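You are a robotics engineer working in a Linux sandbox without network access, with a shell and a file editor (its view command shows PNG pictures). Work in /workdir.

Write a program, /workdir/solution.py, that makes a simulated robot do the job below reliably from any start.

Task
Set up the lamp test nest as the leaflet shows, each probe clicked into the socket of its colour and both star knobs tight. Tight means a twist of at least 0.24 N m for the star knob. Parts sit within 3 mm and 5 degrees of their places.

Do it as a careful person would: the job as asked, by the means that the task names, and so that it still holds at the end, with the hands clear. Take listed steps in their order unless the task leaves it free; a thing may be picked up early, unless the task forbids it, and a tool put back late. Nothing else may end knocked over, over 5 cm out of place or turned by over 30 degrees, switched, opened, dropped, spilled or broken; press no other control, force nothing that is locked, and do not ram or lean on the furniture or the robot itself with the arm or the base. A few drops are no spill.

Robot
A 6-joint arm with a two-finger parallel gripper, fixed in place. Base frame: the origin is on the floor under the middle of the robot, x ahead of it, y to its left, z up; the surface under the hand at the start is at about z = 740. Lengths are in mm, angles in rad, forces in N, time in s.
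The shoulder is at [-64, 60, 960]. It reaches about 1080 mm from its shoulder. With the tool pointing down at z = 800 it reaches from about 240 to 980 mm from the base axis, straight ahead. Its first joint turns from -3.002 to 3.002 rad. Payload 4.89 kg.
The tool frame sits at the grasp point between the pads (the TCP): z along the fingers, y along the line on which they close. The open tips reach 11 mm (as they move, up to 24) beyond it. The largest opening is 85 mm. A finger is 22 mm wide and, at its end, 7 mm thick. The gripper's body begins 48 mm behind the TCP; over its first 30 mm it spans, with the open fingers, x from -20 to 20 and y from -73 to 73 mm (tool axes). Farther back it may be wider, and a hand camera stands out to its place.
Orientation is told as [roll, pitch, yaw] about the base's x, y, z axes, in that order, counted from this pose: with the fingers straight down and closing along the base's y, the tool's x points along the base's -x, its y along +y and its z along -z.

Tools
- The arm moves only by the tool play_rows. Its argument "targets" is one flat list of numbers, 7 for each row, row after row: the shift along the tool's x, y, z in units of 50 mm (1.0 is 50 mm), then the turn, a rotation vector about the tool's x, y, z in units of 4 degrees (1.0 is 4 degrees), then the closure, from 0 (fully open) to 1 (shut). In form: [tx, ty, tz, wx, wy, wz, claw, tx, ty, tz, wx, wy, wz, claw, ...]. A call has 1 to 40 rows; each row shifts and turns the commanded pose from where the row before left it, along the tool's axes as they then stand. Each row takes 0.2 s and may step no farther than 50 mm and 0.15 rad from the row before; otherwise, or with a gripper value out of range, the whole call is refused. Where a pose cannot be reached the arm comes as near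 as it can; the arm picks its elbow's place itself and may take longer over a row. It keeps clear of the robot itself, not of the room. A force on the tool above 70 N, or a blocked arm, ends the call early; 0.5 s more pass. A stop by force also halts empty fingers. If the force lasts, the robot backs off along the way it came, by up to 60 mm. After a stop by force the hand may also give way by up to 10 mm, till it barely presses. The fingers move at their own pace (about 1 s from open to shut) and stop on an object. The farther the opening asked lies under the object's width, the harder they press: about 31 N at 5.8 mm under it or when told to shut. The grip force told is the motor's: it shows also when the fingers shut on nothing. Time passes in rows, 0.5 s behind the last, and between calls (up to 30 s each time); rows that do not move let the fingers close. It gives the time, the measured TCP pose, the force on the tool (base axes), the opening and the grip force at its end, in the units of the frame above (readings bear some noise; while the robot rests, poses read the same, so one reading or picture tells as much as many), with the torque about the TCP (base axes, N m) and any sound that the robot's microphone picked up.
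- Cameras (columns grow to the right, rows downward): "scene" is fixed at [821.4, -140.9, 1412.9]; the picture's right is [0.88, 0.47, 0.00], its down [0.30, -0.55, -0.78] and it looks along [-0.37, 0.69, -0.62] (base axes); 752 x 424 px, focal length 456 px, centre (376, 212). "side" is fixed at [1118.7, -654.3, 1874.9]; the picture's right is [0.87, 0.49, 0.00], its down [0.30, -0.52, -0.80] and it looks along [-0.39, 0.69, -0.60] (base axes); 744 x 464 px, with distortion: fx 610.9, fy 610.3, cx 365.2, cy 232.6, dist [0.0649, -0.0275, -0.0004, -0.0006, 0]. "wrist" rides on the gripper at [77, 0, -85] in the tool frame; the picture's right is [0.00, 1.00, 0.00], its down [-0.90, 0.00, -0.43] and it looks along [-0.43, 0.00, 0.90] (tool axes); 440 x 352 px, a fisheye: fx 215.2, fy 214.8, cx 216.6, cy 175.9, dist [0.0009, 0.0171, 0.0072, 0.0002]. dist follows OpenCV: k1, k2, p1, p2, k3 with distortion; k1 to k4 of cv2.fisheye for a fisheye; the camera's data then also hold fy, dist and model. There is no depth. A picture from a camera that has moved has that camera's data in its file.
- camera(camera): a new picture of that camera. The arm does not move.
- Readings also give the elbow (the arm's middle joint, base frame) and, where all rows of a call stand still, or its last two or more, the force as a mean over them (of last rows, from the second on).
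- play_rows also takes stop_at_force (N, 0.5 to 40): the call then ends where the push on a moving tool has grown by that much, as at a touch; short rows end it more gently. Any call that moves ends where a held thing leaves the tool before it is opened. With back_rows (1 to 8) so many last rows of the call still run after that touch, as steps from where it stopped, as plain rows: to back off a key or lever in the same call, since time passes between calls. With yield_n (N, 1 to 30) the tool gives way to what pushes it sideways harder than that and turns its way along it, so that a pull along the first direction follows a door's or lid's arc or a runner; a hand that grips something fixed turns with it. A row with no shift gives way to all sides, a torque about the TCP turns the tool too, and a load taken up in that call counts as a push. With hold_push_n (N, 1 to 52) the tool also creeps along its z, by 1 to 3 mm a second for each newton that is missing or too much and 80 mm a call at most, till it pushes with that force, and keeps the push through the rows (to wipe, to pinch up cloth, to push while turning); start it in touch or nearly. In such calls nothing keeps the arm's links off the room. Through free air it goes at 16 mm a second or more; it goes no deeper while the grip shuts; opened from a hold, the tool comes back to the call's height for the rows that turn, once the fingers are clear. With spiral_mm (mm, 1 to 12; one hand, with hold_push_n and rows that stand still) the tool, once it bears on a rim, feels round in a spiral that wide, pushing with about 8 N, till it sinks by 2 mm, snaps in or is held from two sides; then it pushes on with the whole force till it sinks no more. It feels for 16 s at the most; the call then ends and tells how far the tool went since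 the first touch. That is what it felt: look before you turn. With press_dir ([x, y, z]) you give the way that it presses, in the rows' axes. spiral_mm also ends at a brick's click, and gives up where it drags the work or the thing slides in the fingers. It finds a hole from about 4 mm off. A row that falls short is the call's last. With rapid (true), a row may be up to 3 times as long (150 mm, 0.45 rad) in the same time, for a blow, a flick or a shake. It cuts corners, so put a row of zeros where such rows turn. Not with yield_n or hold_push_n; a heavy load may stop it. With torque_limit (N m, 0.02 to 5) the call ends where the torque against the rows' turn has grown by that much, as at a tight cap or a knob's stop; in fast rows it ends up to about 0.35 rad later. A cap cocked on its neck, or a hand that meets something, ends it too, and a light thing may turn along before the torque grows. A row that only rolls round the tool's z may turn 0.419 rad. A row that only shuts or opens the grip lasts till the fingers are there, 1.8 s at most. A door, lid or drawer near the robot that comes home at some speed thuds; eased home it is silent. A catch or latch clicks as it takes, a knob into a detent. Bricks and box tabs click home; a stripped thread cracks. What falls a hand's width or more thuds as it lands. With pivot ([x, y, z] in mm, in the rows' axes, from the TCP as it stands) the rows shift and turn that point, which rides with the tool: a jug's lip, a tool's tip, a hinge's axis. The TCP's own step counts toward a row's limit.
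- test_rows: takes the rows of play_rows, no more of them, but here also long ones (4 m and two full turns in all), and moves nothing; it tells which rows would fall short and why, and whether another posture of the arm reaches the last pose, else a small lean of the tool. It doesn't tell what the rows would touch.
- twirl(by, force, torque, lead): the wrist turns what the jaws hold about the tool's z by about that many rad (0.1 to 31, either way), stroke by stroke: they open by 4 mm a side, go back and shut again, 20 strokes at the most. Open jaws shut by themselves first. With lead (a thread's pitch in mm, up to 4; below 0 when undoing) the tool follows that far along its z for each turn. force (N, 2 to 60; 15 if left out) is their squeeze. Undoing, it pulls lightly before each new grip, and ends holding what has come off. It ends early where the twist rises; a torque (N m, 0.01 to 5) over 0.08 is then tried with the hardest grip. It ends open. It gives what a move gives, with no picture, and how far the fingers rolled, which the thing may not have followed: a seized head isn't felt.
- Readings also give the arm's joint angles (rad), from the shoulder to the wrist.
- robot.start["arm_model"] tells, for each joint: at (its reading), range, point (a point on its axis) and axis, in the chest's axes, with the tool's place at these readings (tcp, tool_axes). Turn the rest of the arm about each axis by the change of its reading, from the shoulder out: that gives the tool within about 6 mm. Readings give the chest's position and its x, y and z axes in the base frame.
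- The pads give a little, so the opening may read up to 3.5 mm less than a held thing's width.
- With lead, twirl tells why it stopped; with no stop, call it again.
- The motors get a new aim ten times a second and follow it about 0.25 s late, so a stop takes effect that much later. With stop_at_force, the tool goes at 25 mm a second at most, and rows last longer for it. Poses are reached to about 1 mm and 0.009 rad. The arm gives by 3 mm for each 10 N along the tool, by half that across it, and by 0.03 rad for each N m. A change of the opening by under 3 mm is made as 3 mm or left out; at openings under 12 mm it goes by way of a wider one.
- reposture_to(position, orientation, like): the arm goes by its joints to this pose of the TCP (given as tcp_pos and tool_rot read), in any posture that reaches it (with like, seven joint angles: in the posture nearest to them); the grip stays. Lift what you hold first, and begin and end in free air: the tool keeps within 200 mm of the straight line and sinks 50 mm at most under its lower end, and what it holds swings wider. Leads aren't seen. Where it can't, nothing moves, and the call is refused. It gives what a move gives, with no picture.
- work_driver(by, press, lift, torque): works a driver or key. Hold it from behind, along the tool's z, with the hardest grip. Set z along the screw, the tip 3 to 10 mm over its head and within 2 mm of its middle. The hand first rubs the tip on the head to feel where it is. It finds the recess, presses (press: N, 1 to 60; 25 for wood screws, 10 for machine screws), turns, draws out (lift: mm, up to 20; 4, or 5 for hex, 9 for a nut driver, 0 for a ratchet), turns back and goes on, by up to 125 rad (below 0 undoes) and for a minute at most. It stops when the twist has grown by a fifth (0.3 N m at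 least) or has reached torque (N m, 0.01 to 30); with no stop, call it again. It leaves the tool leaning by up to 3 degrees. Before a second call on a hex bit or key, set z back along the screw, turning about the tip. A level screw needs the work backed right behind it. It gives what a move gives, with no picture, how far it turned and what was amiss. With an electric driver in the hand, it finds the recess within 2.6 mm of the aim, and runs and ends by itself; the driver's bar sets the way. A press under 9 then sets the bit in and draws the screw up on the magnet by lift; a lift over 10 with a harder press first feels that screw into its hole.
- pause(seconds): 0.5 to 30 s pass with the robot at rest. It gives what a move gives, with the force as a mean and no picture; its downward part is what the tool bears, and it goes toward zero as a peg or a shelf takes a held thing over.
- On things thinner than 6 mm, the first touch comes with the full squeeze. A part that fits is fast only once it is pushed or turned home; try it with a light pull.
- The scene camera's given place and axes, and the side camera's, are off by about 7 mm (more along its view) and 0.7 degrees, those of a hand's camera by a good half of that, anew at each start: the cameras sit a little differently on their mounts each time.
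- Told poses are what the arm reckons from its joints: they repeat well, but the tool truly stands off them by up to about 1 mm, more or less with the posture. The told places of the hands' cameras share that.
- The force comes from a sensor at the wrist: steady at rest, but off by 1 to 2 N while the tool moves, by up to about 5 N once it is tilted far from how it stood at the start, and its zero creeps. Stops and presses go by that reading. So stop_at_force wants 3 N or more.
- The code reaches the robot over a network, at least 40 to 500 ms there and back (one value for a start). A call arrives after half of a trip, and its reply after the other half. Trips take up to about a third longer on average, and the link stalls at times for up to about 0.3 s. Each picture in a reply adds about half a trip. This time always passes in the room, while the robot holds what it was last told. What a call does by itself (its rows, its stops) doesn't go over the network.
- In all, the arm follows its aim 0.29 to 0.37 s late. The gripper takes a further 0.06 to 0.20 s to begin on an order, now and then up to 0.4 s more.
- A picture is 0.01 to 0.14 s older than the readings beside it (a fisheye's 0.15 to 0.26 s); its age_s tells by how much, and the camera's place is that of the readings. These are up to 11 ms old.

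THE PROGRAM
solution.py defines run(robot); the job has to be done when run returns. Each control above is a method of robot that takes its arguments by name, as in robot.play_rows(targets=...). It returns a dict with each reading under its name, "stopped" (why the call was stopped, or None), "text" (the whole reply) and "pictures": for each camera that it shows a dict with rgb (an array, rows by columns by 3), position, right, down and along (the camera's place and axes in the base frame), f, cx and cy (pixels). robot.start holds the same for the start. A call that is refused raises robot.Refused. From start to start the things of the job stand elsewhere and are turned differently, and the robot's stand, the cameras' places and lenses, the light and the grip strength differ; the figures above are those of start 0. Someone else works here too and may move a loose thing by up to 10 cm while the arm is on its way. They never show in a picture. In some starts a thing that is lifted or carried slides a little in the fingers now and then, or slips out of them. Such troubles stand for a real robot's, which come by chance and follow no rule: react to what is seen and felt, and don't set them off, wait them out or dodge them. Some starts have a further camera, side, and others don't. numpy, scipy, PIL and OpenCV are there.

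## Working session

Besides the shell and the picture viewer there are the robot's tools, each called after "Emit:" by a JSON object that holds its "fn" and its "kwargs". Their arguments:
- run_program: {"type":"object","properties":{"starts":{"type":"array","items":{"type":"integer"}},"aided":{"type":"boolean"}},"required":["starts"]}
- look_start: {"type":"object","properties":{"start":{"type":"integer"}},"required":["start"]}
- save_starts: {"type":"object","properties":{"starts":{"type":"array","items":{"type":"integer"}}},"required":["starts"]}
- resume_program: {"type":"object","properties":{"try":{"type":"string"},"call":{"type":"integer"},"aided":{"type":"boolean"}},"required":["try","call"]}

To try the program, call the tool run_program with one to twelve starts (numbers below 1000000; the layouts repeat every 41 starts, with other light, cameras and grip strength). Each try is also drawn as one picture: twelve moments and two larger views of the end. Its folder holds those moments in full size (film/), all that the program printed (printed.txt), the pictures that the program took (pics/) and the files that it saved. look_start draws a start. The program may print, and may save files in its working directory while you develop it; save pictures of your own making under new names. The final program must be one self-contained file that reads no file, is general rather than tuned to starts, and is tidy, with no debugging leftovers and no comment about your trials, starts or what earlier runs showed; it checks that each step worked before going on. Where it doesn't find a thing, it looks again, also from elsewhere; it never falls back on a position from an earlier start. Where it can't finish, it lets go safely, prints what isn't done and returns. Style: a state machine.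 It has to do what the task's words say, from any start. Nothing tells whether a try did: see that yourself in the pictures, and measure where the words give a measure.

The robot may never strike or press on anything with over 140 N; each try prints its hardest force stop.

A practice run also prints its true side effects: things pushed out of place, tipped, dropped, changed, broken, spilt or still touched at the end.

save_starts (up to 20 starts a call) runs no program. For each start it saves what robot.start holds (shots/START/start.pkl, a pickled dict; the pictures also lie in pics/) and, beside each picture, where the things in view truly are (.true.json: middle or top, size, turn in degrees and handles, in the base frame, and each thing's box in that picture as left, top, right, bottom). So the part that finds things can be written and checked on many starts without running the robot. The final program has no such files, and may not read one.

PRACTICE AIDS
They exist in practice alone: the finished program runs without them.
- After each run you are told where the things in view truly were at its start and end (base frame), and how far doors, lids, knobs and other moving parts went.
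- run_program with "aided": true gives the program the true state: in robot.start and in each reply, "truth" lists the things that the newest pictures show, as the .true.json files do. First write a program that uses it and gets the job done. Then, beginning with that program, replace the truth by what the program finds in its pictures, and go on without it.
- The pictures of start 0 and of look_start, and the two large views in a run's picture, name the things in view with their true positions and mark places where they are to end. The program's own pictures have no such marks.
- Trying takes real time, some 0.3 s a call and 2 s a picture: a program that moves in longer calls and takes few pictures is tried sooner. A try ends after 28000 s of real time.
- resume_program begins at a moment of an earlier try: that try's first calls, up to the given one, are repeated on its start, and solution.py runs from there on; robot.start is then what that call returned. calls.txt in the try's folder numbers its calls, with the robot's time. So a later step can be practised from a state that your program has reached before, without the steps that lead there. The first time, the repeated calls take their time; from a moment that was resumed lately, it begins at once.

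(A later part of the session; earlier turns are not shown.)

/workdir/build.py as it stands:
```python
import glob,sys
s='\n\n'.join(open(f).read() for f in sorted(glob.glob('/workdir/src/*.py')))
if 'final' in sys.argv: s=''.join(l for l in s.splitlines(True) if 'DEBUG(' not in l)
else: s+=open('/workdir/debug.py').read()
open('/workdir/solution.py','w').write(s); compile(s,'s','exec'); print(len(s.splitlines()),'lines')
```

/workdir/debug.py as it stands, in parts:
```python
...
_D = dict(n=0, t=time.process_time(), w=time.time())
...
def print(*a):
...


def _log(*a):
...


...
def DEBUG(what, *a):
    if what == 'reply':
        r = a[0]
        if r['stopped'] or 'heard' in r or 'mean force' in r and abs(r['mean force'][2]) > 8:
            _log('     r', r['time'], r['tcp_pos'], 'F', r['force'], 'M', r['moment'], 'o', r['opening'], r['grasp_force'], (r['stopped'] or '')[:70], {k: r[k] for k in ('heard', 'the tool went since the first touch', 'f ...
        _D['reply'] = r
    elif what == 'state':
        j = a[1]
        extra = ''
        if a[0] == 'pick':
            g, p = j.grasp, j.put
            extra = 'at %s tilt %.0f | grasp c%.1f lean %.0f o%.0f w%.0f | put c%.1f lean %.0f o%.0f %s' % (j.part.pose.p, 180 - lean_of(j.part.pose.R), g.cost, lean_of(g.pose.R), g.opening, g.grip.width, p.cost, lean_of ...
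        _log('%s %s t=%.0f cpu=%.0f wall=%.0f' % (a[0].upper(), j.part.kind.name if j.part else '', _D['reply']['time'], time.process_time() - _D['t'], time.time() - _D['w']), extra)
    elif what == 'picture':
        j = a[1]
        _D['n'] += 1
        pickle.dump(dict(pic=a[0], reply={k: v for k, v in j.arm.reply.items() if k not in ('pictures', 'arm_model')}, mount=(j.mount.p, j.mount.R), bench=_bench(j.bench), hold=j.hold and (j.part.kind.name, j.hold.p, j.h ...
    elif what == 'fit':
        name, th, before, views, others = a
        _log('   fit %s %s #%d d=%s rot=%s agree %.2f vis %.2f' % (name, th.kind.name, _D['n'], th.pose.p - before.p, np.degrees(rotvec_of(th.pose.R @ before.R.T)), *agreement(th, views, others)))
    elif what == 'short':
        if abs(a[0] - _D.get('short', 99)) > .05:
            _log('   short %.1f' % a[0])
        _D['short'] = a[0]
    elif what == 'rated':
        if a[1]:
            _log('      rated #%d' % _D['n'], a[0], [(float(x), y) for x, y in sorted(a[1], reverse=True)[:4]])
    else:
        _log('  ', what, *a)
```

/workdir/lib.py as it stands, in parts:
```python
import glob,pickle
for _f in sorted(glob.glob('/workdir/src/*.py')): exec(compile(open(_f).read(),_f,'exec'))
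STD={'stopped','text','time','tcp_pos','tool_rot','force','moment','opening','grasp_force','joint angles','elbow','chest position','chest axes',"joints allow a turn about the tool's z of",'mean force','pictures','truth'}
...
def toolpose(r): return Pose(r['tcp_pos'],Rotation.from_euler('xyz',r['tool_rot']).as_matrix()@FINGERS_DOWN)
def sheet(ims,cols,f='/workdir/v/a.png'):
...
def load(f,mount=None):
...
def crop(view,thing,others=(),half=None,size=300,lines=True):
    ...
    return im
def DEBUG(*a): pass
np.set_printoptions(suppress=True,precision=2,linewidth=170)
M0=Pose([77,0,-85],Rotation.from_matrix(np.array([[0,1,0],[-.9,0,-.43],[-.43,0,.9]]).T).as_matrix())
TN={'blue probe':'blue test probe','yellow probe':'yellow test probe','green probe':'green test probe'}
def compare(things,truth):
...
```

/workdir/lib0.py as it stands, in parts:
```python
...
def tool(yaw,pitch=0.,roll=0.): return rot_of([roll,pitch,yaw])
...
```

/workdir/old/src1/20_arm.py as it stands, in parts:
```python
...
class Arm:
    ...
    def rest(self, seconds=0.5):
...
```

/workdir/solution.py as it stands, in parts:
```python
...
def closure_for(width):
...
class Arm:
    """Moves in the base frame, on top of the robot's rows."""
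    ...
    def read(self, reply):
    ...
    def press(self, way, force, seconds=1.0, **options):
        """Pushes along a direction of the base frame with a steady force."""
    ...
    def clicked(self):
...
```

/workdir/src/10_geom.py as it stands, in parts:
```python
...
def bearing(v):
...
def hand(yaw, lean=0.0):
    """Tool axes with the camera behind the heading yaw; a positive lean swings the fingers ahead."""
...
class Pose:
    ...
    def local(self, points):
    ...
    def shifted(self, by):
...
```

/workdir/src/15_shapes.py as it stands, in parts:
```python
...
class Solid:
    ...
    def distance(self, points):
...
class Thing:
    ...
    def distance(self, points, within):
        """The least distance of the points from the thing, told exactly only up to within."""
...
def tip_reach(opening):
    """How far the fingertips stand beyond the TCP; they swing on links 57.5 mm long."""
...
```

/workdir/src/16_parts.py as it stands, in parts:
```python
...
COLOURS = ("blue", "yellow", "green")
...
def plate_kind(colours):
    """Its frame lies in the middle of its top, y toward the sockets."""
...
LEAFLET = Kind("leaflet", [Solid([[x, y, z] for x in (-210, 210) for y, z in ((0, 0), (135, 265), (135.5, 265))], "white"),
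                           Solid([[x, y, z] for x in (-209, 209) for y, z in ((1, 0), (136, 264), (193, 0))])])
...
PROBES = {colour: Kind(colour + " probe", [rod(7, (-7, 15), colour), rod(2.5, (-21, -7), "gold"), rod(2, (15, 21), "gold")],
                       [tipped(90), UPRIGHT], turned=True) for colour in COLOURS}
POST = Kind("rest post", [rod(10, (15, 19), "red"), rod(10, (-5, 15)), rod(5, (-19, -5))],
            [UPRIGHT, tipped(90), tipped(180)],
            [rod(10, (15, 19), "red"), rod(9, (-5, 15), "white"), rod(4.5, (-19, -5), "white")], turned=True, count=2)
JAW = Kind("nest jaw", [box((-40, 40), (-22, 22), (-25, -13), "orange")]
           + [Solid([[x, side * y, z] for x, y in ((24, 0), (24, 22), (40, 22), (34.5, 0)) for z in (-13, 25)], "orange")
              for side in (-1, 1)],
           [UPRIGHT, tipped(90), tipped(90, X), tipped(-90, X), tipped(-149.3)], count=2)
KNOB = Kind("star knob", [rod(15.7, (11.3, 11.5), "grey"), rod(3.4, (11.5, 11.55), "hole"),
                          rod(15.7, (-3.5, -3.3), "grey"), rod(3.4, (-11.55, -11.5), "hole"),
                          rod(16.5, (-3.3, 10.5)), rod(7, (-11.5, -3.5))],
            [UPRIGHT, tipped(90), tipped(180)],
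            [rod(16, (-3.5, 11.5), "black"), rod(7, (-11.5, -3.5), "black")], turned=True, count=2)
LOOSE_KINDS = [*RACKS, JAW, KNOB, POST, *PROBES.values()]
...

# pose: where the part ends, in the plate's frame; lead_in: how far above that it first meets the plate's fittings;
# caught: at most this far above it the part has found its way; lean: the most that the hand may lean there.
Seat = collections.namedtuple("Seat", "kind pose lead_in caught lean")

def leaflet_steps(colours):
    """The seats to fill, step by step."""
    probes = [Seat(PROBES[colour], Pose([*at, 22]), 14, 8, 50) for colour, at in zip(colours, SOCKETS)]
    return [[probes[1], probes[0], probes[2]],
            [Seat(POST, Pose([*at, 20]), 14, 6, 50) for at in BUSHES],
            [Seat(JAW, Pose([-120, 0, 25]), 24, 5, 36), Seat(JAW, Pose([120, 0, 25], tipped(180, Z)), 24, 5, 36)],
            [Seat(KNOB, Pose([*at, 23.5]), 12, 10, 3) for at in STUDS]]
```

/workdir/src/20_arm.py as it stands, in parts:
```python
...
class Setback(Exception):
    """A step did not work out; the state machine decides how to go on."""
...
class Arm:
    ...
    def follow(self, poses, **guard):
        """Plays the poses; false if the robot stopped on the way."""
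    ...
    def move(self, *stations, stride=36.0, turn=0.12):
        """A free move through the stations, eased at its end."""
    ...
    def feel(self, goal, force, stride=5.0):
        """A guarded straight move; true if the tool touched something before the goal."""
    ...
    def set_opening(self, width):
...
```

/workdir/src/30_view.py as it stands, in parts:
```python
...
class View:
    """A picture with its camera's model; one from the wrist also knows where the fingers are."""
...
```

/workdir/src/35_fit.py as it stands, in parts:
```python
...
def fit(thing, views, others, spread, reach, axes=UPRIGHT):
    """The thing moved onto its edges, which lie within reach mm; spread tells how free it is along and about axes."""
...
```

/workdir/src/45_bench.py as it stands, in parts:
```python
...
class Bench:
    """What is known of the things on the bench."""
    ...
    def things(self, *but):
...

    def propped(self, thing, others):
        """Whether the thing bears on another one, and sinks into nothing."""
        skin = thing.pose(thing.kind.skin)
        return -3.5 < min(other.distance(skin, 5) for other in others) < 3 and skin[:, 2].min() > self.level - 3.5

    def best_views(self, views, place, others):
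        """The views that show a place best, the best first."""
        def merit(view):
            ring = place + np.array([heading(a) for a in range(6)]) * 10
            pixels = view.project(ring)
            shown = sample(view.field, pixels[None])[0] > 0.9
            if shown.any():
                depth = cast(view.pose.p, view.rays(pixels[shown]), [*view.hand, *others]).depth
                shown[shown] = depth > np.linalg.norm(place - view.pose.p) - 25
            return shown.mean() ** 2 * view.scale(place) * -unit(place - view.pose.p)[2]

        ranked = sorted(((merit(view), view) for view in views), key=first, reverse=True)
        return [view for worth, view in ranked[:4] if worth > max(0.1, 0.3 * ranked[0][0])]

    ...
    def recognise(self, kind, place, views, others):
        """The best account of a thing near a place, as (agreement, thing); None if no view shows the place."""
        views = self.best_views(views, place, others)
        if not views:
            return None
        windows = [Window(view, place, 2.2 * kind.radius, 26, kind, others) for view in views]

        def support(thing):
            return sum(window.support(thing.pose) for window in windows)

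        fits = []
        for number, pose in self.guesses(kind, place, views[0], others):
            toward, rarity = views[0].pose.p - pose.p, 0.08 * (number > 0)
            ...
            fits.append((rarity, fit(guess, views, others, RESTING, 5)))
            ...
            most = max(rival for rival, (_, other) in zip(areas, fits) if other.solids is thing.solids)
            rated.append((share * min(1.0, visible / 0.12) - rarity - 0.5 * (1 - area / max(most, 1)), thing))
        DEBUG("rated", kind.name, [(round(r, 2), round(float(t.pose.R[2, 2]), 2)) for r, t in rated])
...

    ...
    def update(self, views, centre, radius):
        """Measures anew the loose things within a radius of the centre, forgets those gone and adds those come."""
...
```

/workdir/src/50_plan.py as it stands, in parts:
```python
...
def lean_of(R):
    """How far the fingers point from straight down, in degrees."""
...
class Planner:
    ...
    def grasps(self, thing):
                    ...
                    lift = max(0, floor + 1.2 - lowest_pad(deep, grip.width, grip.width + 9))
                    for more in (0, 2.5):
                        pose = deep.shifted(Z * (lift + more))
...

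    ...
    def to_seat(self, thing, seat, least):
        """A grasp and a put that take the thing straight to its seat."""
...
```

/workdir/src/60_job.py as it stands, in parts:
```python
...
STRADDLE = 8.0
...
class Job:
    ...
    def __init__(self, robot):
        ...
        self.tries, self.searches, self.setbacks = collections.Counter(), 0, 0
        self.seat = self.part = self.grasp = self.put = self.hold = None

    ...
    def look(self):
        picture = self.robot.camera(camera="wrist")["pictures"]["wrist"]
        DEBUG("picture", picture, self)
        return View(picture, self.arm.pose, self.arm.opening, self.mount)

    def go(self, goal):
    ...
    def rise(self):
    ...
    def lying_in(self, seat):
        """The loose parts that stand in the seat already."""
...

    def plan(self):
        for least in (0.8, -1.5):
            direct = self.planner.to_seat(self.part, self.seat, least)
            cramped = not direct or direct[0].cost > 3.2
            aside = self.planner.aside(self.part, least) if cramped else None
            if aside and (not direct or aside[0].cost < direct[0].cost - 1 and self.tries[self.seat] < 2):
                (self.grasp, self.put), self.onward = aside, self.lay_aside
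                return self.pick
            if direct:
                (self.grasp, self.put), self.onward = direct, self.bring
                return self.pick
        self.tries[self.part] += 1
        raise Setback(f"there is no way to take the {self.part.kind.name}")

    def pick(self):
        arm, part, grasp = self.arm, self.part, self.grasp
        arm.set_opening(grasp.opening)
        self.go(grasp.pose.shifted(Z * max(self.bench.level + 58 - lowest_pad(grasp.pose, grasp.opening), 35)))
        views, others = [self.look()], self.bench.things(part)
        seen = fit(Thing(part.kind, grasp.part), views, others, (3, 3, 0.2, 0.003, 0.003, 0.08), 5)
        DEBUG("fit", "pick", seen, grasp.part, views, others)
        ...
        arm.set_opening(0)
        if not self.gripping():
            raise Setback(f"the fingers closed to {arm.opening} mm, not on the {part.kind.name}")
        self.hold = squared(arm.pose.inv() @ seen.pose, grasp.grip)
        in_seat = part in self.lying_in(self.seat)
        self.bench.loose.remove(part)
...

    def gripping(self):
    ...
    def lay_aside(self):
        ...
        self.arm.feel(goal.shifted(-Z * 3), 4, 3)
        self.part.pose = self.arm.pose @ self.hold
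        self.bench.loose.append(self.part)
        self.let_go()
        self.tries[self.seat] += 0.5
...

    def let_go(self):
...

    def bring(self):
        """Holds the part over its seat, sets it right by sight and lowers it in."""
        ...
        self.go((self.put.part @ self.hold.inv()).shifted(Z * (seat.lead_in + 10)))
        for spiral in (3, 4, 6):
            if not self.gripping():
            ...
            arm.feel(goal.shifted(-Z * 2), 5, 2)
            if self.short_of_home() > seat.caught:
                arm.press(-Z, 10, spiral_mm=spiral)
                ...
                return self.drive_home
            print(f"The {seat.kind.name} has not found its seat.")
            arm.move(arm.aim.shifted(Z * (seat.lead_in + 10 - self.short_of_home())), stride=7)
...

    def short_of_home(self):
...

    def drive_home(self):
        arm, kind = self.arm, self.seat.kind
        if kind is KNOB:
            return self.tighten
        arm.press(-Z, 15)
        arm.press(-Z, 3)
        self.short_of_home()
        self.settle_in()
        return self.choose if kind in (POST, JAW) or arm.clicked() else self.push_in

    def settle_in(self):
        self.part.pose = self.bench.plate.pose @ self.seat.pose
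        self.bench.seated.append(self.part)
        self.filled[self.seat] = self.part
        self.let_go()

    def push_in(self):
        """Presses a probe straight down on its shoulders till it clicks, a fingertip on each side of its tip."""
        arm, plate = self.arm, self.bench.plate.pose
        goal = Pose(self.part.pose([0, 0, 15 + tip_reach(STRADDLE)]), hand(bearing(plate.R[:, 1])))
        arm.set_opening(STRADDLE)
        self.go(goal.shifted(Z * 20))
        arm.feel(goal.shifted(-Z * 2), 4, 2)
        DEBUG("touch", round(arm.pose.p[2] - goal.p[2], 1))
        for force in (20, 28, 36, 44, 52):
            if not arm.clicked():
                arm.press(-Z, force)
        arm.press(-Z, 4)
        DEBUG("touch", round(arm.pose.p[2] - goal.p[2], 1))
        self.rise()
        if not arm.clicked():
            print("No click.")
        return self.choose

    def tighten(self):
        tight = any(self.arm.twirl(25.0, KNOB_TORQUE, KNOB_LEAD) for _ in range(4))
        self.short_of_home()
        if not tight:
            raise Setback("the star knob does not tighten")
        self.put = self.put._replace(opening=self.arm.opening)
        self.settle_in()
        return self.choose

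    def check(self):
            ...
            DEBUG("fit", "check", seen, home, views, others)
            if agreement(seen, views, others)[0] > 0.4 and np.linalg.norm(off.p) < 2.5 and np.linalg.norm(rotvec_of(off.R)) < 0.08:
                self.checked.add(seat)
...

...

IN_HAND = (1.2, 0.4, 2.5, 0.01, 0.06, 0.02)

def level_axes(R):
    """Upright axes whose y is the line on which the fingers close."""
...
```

```bash
cd /workdir; cat >> lib.py <<'E'
KINDS={k.name:k for k in LOOSE_KINDS}; KINDS['leaflet']=LEAFLET; KINDS['plate']=plate_kind(COLOURS)
def replay(run,n):
    d=pickle.load(open('/workdir/runs/%s/v%03d.pkl'%(run,n),'rb'))
    v=View(d['pic'],toolpose(d['reply']),d['reply']['opening'],Pose(*d['mount']))
    b=Bench(); b.level=d['bench']['level']
    for name,p,R,seated in d['bench']['things']:
        t=Thing(KINDS[name],Pose(p,R))
        if name=='plate': b.plate=t
        elif name=='leaflet': b.leaflet=t
        else: (b.seated if seated else b.loose).append(t)
    held=d['hold'] and Thing(KINDS[d['hold'][0]],v.tool@Pose(*d['hold'][1:]))
    v.truth=d.get('truth'); v.d=d
    return v,b,held
E
cat > h1.py <<'E'
from lib import *
ims=[]
for run,n in [('014_start1',19),('014_start1',30),('014_start7',29),('014_start8',23)]:
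    v,b,h=replay(run,n)
    f=fit(h,[v],b.things(),IN_HAND,5,level_axes(v.tool.R))
    print(run,n,'cam->probe',h.pose.p-v.pose.p,'lean',lean_of(v.tool.R),'hold',v.tool.local(h.pose.p),v.tool.local(f.pose.p))
    ims+=[crop(v,h,b.things(),half=60,size=420,lines=False),crop(v,h,b.things(),half=60,size=420),crop(v,f,b.things(),half=60,size=420)]
sheet(ims,3)
E
python3 h1.py; grep -n "" runs/014_start1/calls.txt | sed -n 60,80p | cut -c1-200
```

```text
014_start1 19 cam->probe [109.97  62.91 -42.82] lean 34.835998599369645 hold [-3.49  0.   23.92] [-4.63  0.5  25.29]
014_start1 30 cam->probe [ 90.98  89.77 -41.16] lean 35.18025888169222 hold [-4.72  0.   23.69] [-6.18  0.26 25.35]
014_start7 29 cam->probe [ 93.11  93.18 -21.29] lean 45.03588473238641 hold [-0.22  0.   26.51] [-1.26  0.49 28.13]
014_start8 23 cam->probe [117.11  70.25 -25.93] lean 45.3223496794804 hold [ 0.05 -0.   27.27] [ 0.44  0.03 27.85]
60:60 140.8 s play_rows
61:61 142.3 s play_rows
62:62 143.6 s play_rows
63:63 146.8 s play_rows
64:64 149.7 s play_rows
65:65 151.4 s play_rows
66:66 153.1 s play_rows
67:67 154.9 s play_rows
68:68 156.6 s play_rows
69:69 158.3 s play_rows
70:70 160.0 s play_rows
71:71 161.6 s play_rows
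72:72 164.1 s play_rows
73:73 164.2 s camera
74:74 165.9 s play_rows
75:75 166.0 s camera
76:76 168.3 s play_rows
77:77 171.2 s play_rows
78:78 171.3 s camera
79:79 172.5 s play_rows
80:80 175.6 s play_rows
```

View /workdir/v/a.png

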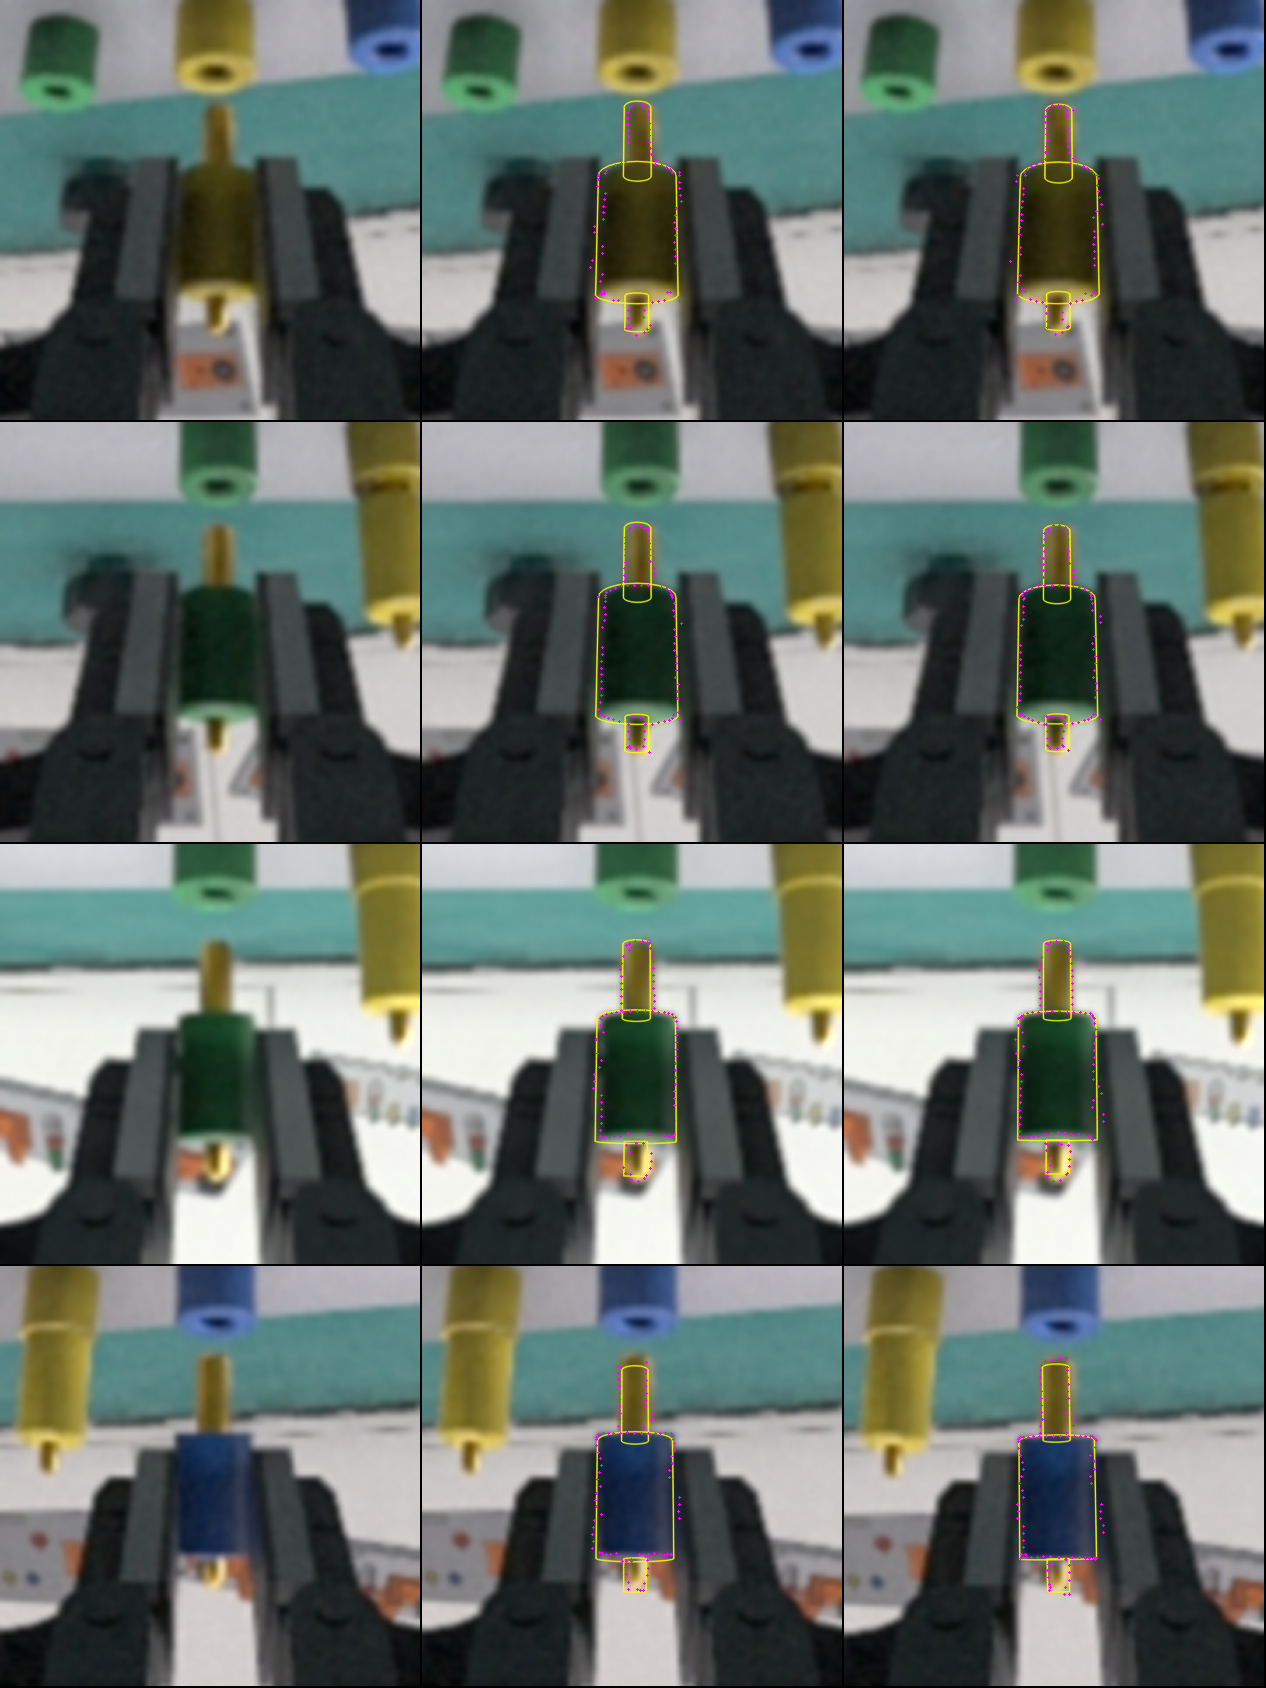

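```bash
cd /workdir; grep -n -A12 "^INSPECT blue" runs/014_start8/log.txt | head -30 | cut -c1-200; cat > h2.py <<'E'
from lib import *
ims=[]
for n in (20,21,22):
    v,b,h=replay('014_start8',n)
    _,b,_=replay('014_start8',22)
    t=[t for t in b.loose if t.kind.name=='blue probe'][0]
    ims+=[crop(v,t,b.things(t),half=60,size=420,lines=False),crop(v,t,b.things(t),half=60,size=420)]
sheet(ims,2)
E
python3 h2.py; python3 -c "
import json
print([t for t in json.load(open('/workdir/shots/8/pics/000_scene.true.json')) if 'blue' in t['name']])" 2>&1 | tail -2; ls shots/8 shots/8/*
cp solution.py old/dev14.py
cat > exp_head.py <<'E'
import glob
s='\n\n'.join(open(f).read() for f in sorted(glob.glob('/workdir/src/*.py')))
import sys
open('/workdir/solution.py','w').write(s+'\ndef DEBUG(*a): pass\n'+'''
def rep(a,n):
    r=a.reply
    print(n,r['time'],r['tcp_pos'],r['tool_rot'],'F',r['force'],r.get('mean force'),'M',r['moment'],'o',r['opening'],(r['stopped'] or '')[:100],r.get('heard',''))
'''+open(sys.argv[1]).read())
E
cat > e1.py <<'E'
def run(robot):
    arm=Arm(robot); arm.closure=closure_for(8)
    rep(arm,'start')
    for f in (12,16,20,24,28,32):
        if arm.clicked(): break
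        arm.press(-Z,f,yield_n=1); rep(arm,'yield %d'%f)
E
python3 exp_head.py e1.py
```

```text
102:INSPECT blue probe t=150 cpu=20 wall=123 
103-      rated #21 probe rack [(0.69, 1.0), (0.69, 1.0)]
104-      rated #21 post rack [(0.81, 1.0), (0.81, 1.0)]
105-      rated #21 blue probe [(0.65, -0.0), (0.65, -0.26), (0.43, 0.24), (0.43, 0.0)]
106-      rated #21 green probe [(0.84, 0.0), (0.57, 0.0)]
107-PLAN blue probe t=154 cpu=21 wall=126 
108-PICK blue probe t=154 cpu=22 wall=127 at [422.3 532.8 747.4] tilt 90 | grasp c2.6 lean 45 o23 w14 | put c1.3 lean 45 o28 bring
109-   fit pick blue probe #22 d=[-1.3 -0.1 -0. ] rot=[-0.  -0.   0.6] agree 0.82 vis 0.78
110-BRING blue probe t=168 cpu=22 wall=134 
111-   fit hand blue probe #23 d=[ 0.1  0.1 -0.7] rot=[-3.8  4.8  0.2] agree 0.74 vis 0.94
112-   fit plate plate #23 d=[-0.1  0.3  0.4] rot=[-0.1 -0.  -0. ] agree 0.95 vis 0.78
113-     r 178.9 [542.7, 387.1, 810.9] F [-0.5, 5.4, 0.0] M [-0.45, -0.11, -0.5] o 14.1 30.0 stopped in row 7: the force on the tool changed by as much as was aske {}
114-   short 14.8
--
153:INSPECT blue probe t=262 cpu=24 wall=194 
154-      rated #32 blue probe [(0.83, -0.0), (0.8, -0.03), (0.6, -0.0), (0.55, 0.02)]
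155-   found blue probe 0.832071435761589
156-!! The blue probe is not where it was.
157-CHOOSE blue probe t=268 cpu=25 wall=198 
158:INSPECT blue probe t=268 cpu=25 wall=198 
159-      rated #34 blue probe [(0.87, 0.0), (0.8, -0.01), (0.68, 0.0), (0.63, 0.05)]
160-PLAN blue probe t=274 cpu=25 wall=202 
161-!! Setback in plan: there is no way to take the blue probe
162-RECOVER blue probe t=274 cpu=27 wall=204 
163-CHOOSE blue probe t=278 cpu=27 wall=205 
164:INSPECT blue probe t=278 cpu=27 wall=205 
165-      rated #36 blue probe [(0.88, -0.0), (0.84, -0.03), (0.62, -0.0), (0.56, -0.01)]
166-PLAN blue probe t=289 cpu=28 wall=211 
167-!! Setback in plan: there is no way to take the blue probe
168-RECOVER blue probe t=289 cpu=30 wall=214 
                                                                                                ~^^^^^^^^
TypeError: string indices must be integers, not 'str'
shots/8/start.pkl

shots/8:
pics
start.pkl

shots/8/pics:
000_scene.json
000_scene.png
000_scene.true.json
000_side.json
000_side.png
000_side.true.json
000_wrist.json
000_wrist.png
000_wrist.true.json
```

View /workdir/v/a.png

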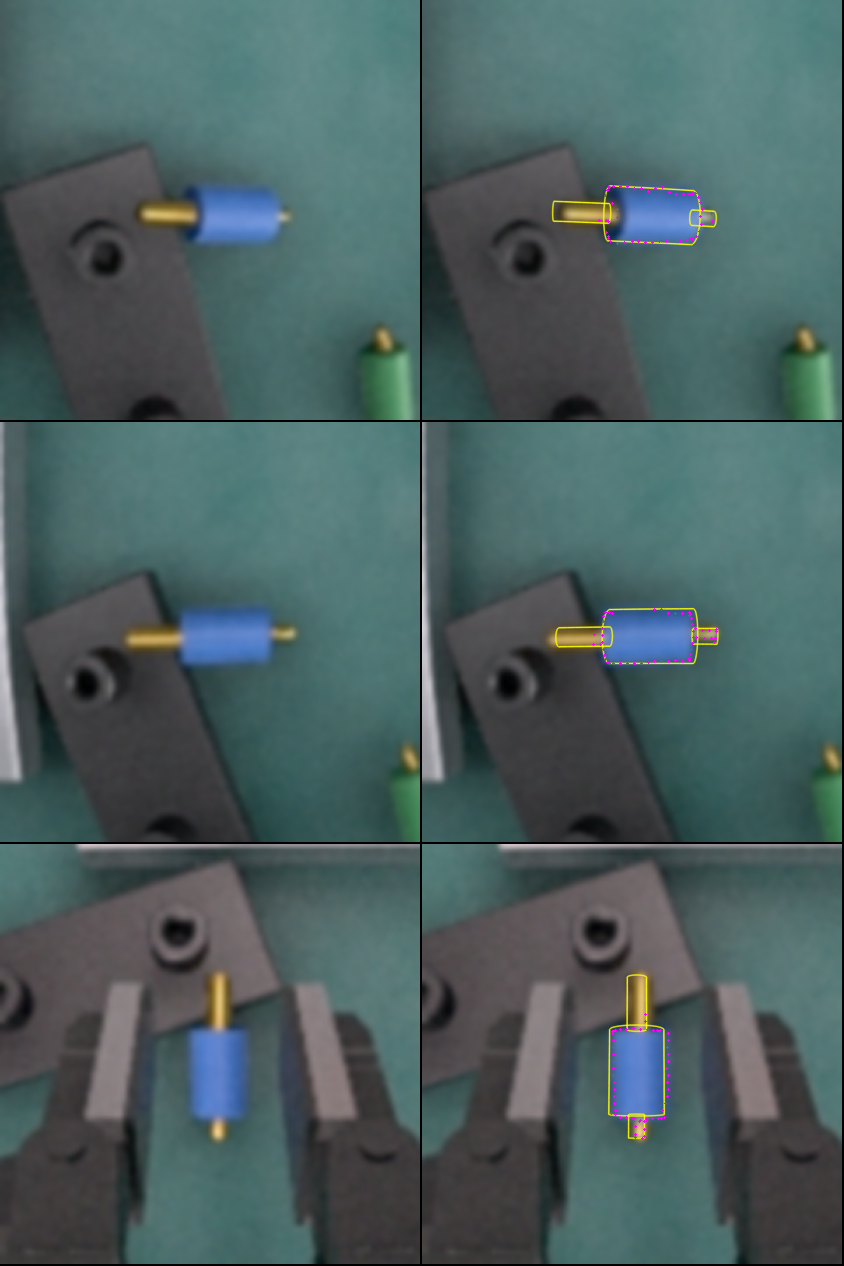

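Emit:
{"fn": "resume_program", "kwargs": {"try": "runs/014_start1", "call": 64}}

```text
start 1: the program ran to its end; ended at 153 s after 2 calls; force stops 0; side effects: tn probe yellow is still touched; picture: runs/015_start1/film.png
truly, at the start (base frame, mm): rest post middle [209.0, 817.0, 759.0], turned -53.0 degrees; nest jaw middle [685.0, 265.0, 765.0], turned 156.0 degrees; rest post middle [462.0, 727.0, 759.0], turned 96.0 degrees; nest jaw middle [808.0, 432.0, 765.0], turned -15.0 degrees; blue test probe middle [306.0, 526.0, 747.0], turned -134.0 degrees; yellow test probe middle [330.0, 591.0, 752.0], turned 150.0 degrees; green test probe middle [309.0, 830.0, 747.0], turned -125.0 degrees; star knob middle [765.0, 282.0, 751.0], turned -44.0 degrees; star knob middle [642.0, 543.0, 751.0], turned -109.0 degrees; post rack middle [272.0, 746.0, 752.0], turned -45.0 degrees; probe rack middle [336.0, 682.0, 752.0], turned -45.0 degrees
truly, at the end (base frame, mm): rest post middle [209.0, 817.0, 759.0], turned -53.0 degrees; nest jaw middle [685.0, 265.0, 765.0], turned 156.0 degrees; rest post middle [462.0, 727.0, 759.0], turned 96.0 degrees; nest jaw middle [808.0, 432.0, 765.0], turned -15.0 degrees; blue test probe middle [306.0, 526.0, 747.0], turned -134.0 degrees; yellow test probe middle [515.0, 515.0, 779.0], turned -138.0 degrees; green test probe middle [309.0, 830.0, 747.0], turned -125.0 degrees; star knob middle [765.0, 282.0, 751.0], turned -44.0 degrees; star knob middle [642.0, 543.0, 751.0], turned -109.0 degrees; probe rack middle [336.0, 682.0, 752.0], turned -45.0 degrees; leaflet middle [696.0, 728.0, 873.0], turned -37.0 degrees; post rack middle [272.0, 746.0, 752.0], turned -45.0 degrees
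start 149.7 [515.4, 513.6, 821.9] [0.002, 0.0, 0.787] F [-0.1, 0.4, 1.1] None M [-0.03, -0.01, 0.01] o 7.3 stopped in row 12: the force on the tool changed by as much as was asked; the commanded pose now lie 
yield 12 151.4 [515.3, 513.7, 821.5] [0.002, -0.004, 0.787] F [-0.6, 0.4, 10.8] [-1.11, -0.48, 9.62] M [-0.05, 0.03, 0.0] o 7.3  
yield 16 153.1 [514.9, 513.8, 817.3] [0.0, -0.002, 0.787] F [0.0, 0.5, 8.9] [-0.96, -0.28, 12.82] M [-0.08, 0.09, 0.01] o 7.3  snap
```

```bash
cd /workdir; python3 -c "
import json
d=json.load(open('/workdir/shots/8/pics/000_scene.true.json')); print(type(d), d.keys() if isinstance(d,dict) else ''); print(str(d)[:1500])"; cat t6.py; cat t9.py
```

```text
<class 'dict'> dict_keys(['time_s', 'things'])
{'time_s': 0.0, 'things': [{'name': 'rest post', 'centre': [385.0, 367.0, 759.0], 'size': [20.0, 20.0, 38.0], 'yaw': -39.0, 'tilt': 0, 'foot_top_z': [740.0, 778.0], 'box': [379, 319, 392, 341]}, {'name': 'nest jaw', 'centre': [643.0, 126.0, 765.0], 'size': [80.0, 44.0, 50.0], 'yaw': 60.0, 'tilt': 0, 'foot_top_z': [740.0, 790.0], 'box': [439, 167, 483, 207]}, {'name': 'rest post', 'centre': [315.0, 439.0, 759.0], 'size': [20.0, 20.0, 38.0], 'yaw': -137.0, 'tilt': 0, 'foot_top_z': [740.0, 778.0], 'box': [344, 373, 360, 396]}, {'name': 'nest jaw', 'centre': [782.0, -44.0, 765.0], 'size': [80.0, 44.0, 50.0], 'yaw': -49.0, 'tilt': 0, 'foot_top_z': [740.0, 790.0], 'box': [489, 109, 526, 152]}, {'name': 'blue test probe', 'centre': [422.0, 532.0, 750.0], 'size': [14.0, 14.0, 42.0], 'yaw': 143.0, 'tilt': 104, 'foot_top_z': [738.0, 763.0], 'box': [264, 331, 282, 358]}, {'name': 'yellow test probe', 'centre': [562.0, 485.0, 747.0], 'size': [14.0, 14.0, 42.0], 'yaw': -104.0, 'tilt': 90, 'foot_top_z': [740.0, 754.0], 'box': [273, 266, 298, 275]}, {'name':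 'green test probe', 'centre': [419.0, 605.0, 747.0], 'size': [14.0, 14.0, 42.0], 'yaw': 59.0, 'tilt': 90, 'foot_top_z': [740.0, 754.0], 'box': [210, 356, 238, 368]}, {'name': 'star knob', 'centre': [494.0, 190.0, 751.0], 'size': [34.0, 34.0, 23.0], 'yaw': -101.0, 'tilt': 0, 'foot_top_z': [740.0, 763.0], 'box': [453, 244, 473, 264]}, {'name': 'star knob', 'centre': [796.0, 305.0, 751.0], 'size': [34.0, 34.0, 23.0], 'yaw': -3.0, 'tilt': 0
from lib import *
import lib,time,sys
lib.DEBUG=lambda *a: a[0]=='found' and sh.append(round(a[2],2))
ims=[]
for s in map(int,sys.argv[1:]):
    sh=[]
    D=f'runs/012_start{s}/'; P=Pose(*pickle.load(open(D+'start.pkl','rb'))['plate'])
    cv=[load(D+f'c{i}.pkl',M0) for i in range(6)]; t=time.time()
    B=Bench(); B.plate,m=calibrate(cv,Thing(plate_kind(COLOURS),P),M0); B.level=B.plate.pose.p[2]-16
    sv=[load(D+f's{i}.pkl',m) for i in range(6)]
    truth=list({(x['name'],tuple(x['centre'])):x for v in sv for x in v.truth}.values())
    B.leaflet=spot_leaflet(sv,B.plate,B.level); t1=time.time()
    B.update(sv+cv,B.plate.pose.p,750)
    print(s,socket_colours(cv,B.plate.pose),len(B.loose),'%.1f %.1f'%(t1-t,time.time()-t1))
    for l,a in zip(compare([B.leaflet]+B.loose,truth),[0]+sh): print('  ',l,a) if ('probe d' in l or 'knob' in l or ('post d' in l and 'tilt 0/0' not in l)) else 0
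    ims+=[crop(B.best_views(sv+cv,t.pose.p,B.things(t))[0],t,B.things(t),size=140) for t in B.loose]+[np.zeros((140,140,3),np.uint8)]*(11-len(B.loose))
sheet(ims,11)
from lib import *
import lib,time,sys,os
def world(s):
    D=f'runs/012_start{s}/'; st=pickle.load(open(D+'start.pkl','rb')); P=Pose(*st['plate'])
    cv=[load(D+f'c{i}.pkl',M0) for i in range(6)]
    B=Bench(); B.plate,m=calibrate(cv,Thing(plate_kind(COLOURS),P),M0); B.level=B.plate.pose.p[2]-16
    sv=[load(D+f's{i}.pkl',m) for i in range(6)]
    B.leaflet=spot_leaflet(sv,B.plate,B.level); B.update(sv+cv,B.plate.pose.p,750); B.map_room(sv+cv)
    return B,Kinematics(st['start']),m
def desc(g,k): return 'c%.1f lean%.0f o%.0f w%.0f'%(g.cost,lean_of(g.pose.R),g.opening,g.grip.width)
for s in map(int,sys.argv[1:]):
    B,kin,m=world(s); pl=Planner(kin,B); print('start',s)
    for step in leaflet_steps(COLOURS):
        for seat in step:
            th=[t for t in B.loose if t.kind is seat.kind][0]
            for k in range(3):
                t=time.time(); van=pl.vantage(m,th.pose.p,190,.8,(-45,45)); pair=pl.to_seat(th,seat,.7); how='seat'
                if not pair: pair=pl.aside(th,.7); how='aside'
                try: r=pair and len(pl.route(van[1],kin.solve(van[1]),pair[0].pose,85))*10+len(pl.route(pair[0].pose,kin.solve(pair[0].pose),pair[1].pose,20))
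                except Exception as e: r=repr(e)
                print('  ',th.kind.name,how,pair and desc(pair[0],kin)+' -> '+desc(pair[1],kin),'van',van and round(lean_of(van[0].R)),'route',r,'%.1fs'%(time.time()-t))
                if not pair or how=='seat': break
                th.pose=pair[1].part
            B.loose.remove(th); th.pose=B.plate.pose@seat.pose; B.seated.append(th)
```

```bash
cd /workdir; python3 - <<'E'
def sub(p,a,b,n=1):
    s=open(p).read(); assert s.count(a)>=1,(p,a); open(p,'w').write(s.replace(a,b,n))
def between(p,a,b,new):
    s=open(p).read(); i=s.index(a); j=s.index(b,i); open(p,'w').write(s[:i]+new+s[j:])
p='src/45_bench.py'
between(p,'    def propped(','    def best_views','''    def gap(self, thing, others):
        """How far the thing stands from the others, up to 5 mm; below zero where it sinks into one."""
        skin = thing.pose(thing.kind.skin)
        return min(other.distance(skin, 5) for other in others)

    def propped(self, thing, others):
        """Whether the thing bears on another one, and sinks into nothing."""
        return -3.5 < self.gap(thing, others) < 3 and thing.pose(thing.kind.corners)[:, 2].min() > self.level - 3.5

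''')
sub(p,'''            rated.append((share * min(1.0, visible / 0.12) - rarity - 0.5 * (1 - area / max(most, 1)), thing))''',
'''            doubt = rarity + 0.5 * (1 - area / max(most, 1)) + np.clip(-0.06 * (self.gap(thing, others) + 1.5), 0, 0.15)
            rated.append((share * min(1.0, visible / 0.12) - doubt, thing))''')
p='src/16_parts.py'
between(p,'# pose: where the part ends','Seat =','''# pose: where the part ends, in the plate's frame; lead_in: how far above that it first meets the plate's fittings;
# caught: between which heights above it the part stands once it has found its way; lean: the most the hand may lean.
''')
sub(p,'14, 8, 50','14, (2.8, 8), 50'); sub(p,'14, 6, 50','14, (-4, 6), 50'); sub(p,'24, 5, 36','24, (-5, 5), 36',2); sub(p,'12, 10, 3','12, (3.5, 10), 3')
p='src/50_plan.py'
sub(p,'for more in (0, 2.5):','for more in ((0, 2.5) if lying else (0, 2.5, 6)):')
p='src/60_job.py'
sub(p,'''        picture = self.robot.camera(camera="wrist")["pictures"]["wrist"]
        DEBUG("picture", picture, self)
        return View(picture, self.arm.pose, self.arm.opening, self.mount)''','''        reply = self.robot.camera(camera="wrist")
        DEBUG("picture", reply, self)
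        return View(reply["pictures"]["wrist"], self.arm.pose, self.arm.opening, self.mount)''')
between(p,'    def plan(self):','    def pick(self):','''    def plan(self):
        """Takes the part straight to its seat; one that lies cramped or askew is first laid on a free spot."""
        part, tries = self.part, self.tries[self.seat]
        if part.kind in PROBES.values() and part in self.lying_in(self.seat) and tries < 2:
            return self.push_in
        askew = min(abs(rest.R[2, 2] - part.pose.R[2, 2]) for rest in part.kind.rests) > 0.06
        for least in (0.8, -1.5):
            direct = self.planner.to_seat(part, self.seat, least)
            cost = direct[0].cost + 3 * askew if direct else math.inf
            aside = self.planner.aside(part, least) if cost > 3.2 else None
            if aside and (not direct or aside[0].cost < cost - 1 and tries < 2):
                (self.grasp, self.put), self.onward = aside, self.lay_aside
                return self.pick
            if direct:
                (self.grasp, self.put), self.onward = direct, self.bring
                return self.pick
        self.tries[part] += 1
        raise Setback(f"there is no way to take the {part.kind.name}")

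''')
sub(p,'in_seat = part in self.lying_in(self.seat)','in_seat = part in self.lying_in(self.seat) and self.onward == self.bring')
between(p,'        for spiral in (3, 4, 6):','            if not self.gripping():','''        low, high = seat.caught
        for spiral in (3, 5):
''')
between(p,'            if self.short_of_home() > seat.caught:','            print(f"The {seat.kind.name} has not found','''            if self.short_of_home() > high:
                arm.press(-Z, 10, spiral_mm=spiral)
            if (low <= self.short_of_home() <= high or arm.clicked()) and self.gripping():
                return self.drive_home
''')
between(p,'    def drive_home(self):','    def tighten(self):','''    def drive_home(self):
        arm, kind = self.arm, self.seat.kind
        if kind is KNOB:
            return self.tighten
        arm.press(-Z, 12)
        for force in (24, 36):
            if kind in (POST, JAW) and self.short_of_home() > 1.5:
                arm.press(-Z, force, yield_n=2)
        arm.press(-Z, 3, 0.6)
        self.short_of_home()
        self.set_down()
        if kind in (POST, JAW) or arm.clicked():
            return self.seated()
        return self.push_in

    def set_down(self):
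        self.part.pose = self.arm.pose @ self.hold
        self.bench.loose.append(self.part)
        self.hold = None
        self.arm.set_opening(self.put.opening)
        self.arm.move(self.arm.aim.shifted(Z * 20), stride=7)
        self.rise()

    def seated(self):
        self.part.pose = self.bench.plate.pose @ self.seat.pose
        self.bench.loose.remove(self.part)
        self.bench.seated.append(self.part)
        self.filled[self.seat] = self.part
        return self.choose

    def push_in(self):
        """Presses a probe straight down on its shoulders till it clicks, a fingertip on each side of its tip."""
        arm, home = self.arm, self.bench.plate.pose @ self.seat.pose
        goal = Pose(home([0, 0, 15 + tip_reach(STRADDLE)]), hand(bearing(home.R[:, 1])))
        arm.set_opening(STRADDLE)
        self.go(goal.shifted(Z * 20))
        arm.heard = ""
        if not arm.feel(goal.shifted(-Z * 4), 4, 2):
            raise Setback(f"the {self.part.kind.name} does not stand in its socket")
        DEBUG("touch", round(arm.pose.p[2] - goal.p[2], 1))
        for force in (16, 24, 32, 42, 52):
            if not arm.clicked():
                arm.press(-Z, force, yield_n=1)
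        arm.press(-Z, 3, 0.6)
        short = arm.pose.p[2] - goal.p[2]
        DEBUG("touch", round(short, 1))
        arm.follow([arm.aim.shifted(Z * up) for up in (5, 10, 15, 20)])
        self.rise()
        if not arm.clicked() and short > 1.5:
            raise Setback(f"the {self.part.kind.name} does not click")
        return self.seated()

''')
sub(p,'''        self.put = self.put._replace(opening=self.arm.opening)
        self.settle_in()
        return self.choose''','''        self.put = self.put._replace(opening=self.arm.opening)
        self.set_down()
        return self.seated()''')
between(p,'''        self.part.pose = self.arm.pose @ self.hold
        self.bench.loose.append(self.part)
        self.let_go()''','    def bring(self):','''        self.set_down()
        self.tries[self.seat] += 0.5
        return self.inspect

''')
sub(p,'IN_HAND = (1.2, 0.4, 2.5, 0.01, 0.06, 0.02)','IN_HAND = (0.3, 0.4, 2.5, 0.01, 0.05, 0.02)')
sub(p,'np.linalg.norm(off.p) < 2.5 and','np.linalg.norm(off.p + 0.8 * Z) < 3 and')
sub(p,'self.seat = self.part = self.grasp = self.put = self.hold = None','self.seat = self.part = self.grasp = self.put = self.hold = self.onward = None')
p='debug.py'
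sub(p,"pickle.dump(dict(pic=a[0], ","_D['truth'] = a[0].get('truth')\n        pickle.dump(dict(pic=a[0]['pictures']['wrist'], truth=_D['truth'], ")
sub(p,"""    elif what == 'short':""","""        c = [t for t in _D['truth'] or [] if t['name'].replace(' test', '') == th.kind.name]
        if c and name in ('hand', 'pick'):
            t = min(c, key=lambda t: np.linalg.norm(t['centre'] - th.pose.p))
            A = level_axes(views[0].tool.R)
            _log('   truth', name, th.kind.name, 'true-expected', (t['centre'] - before.p) @ A, 'true-fit', (t['centre'] - th.pose.p) @ A, 'tilt', t['tilt'], 'fit %.1f exp %.1f' % (180 - lean_of(th.pose.R), 180 - lean_of(before.R)), 'yaw', t['yaw'], 'fit %.1f' % math.degrees(bearing(th.pose.R[:, 0])))
    elif what == 'short':""")
E
python3 build.py; cat > h3.py <<'E'
from lib import *
import lib
lib.DEBUG=lambda *a: print(a)
vs=[replay('014_start8',n)[0] for n in (20,21)]
_,b,_=replay('014_start8',21)
t=[t for t in b.loose if t.kind.name=='blue probe'][0]
b.update(vs,t.pose.p,150); print(t.pose.p,180-lean_of(t.pose.R))
E
python3 h3.py
```

```text
1666 lines
('rated', 'probe rack', [(np.float64(0.66), 1.0), (np.float64(0.66), 1.0)])
('rated', 'post rack', [(np.float64(0.81), 1.0), (np.float64(0.81), 1.0)])
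('rated', 'blue probe', [(np.float64(0.5), -0.0), (np.float64(0.65), -0.26), (np.float64(0.42), 0.0), (np.float64(0.43), 0.24), (np.float64(-0.04), 1.0)])
('rated', 'green probe', [(np.float64(0.84), 0.0), (np.float64(0.57), 0.0)])
[422.35 532.37 750.76] 105.02404142686342
```

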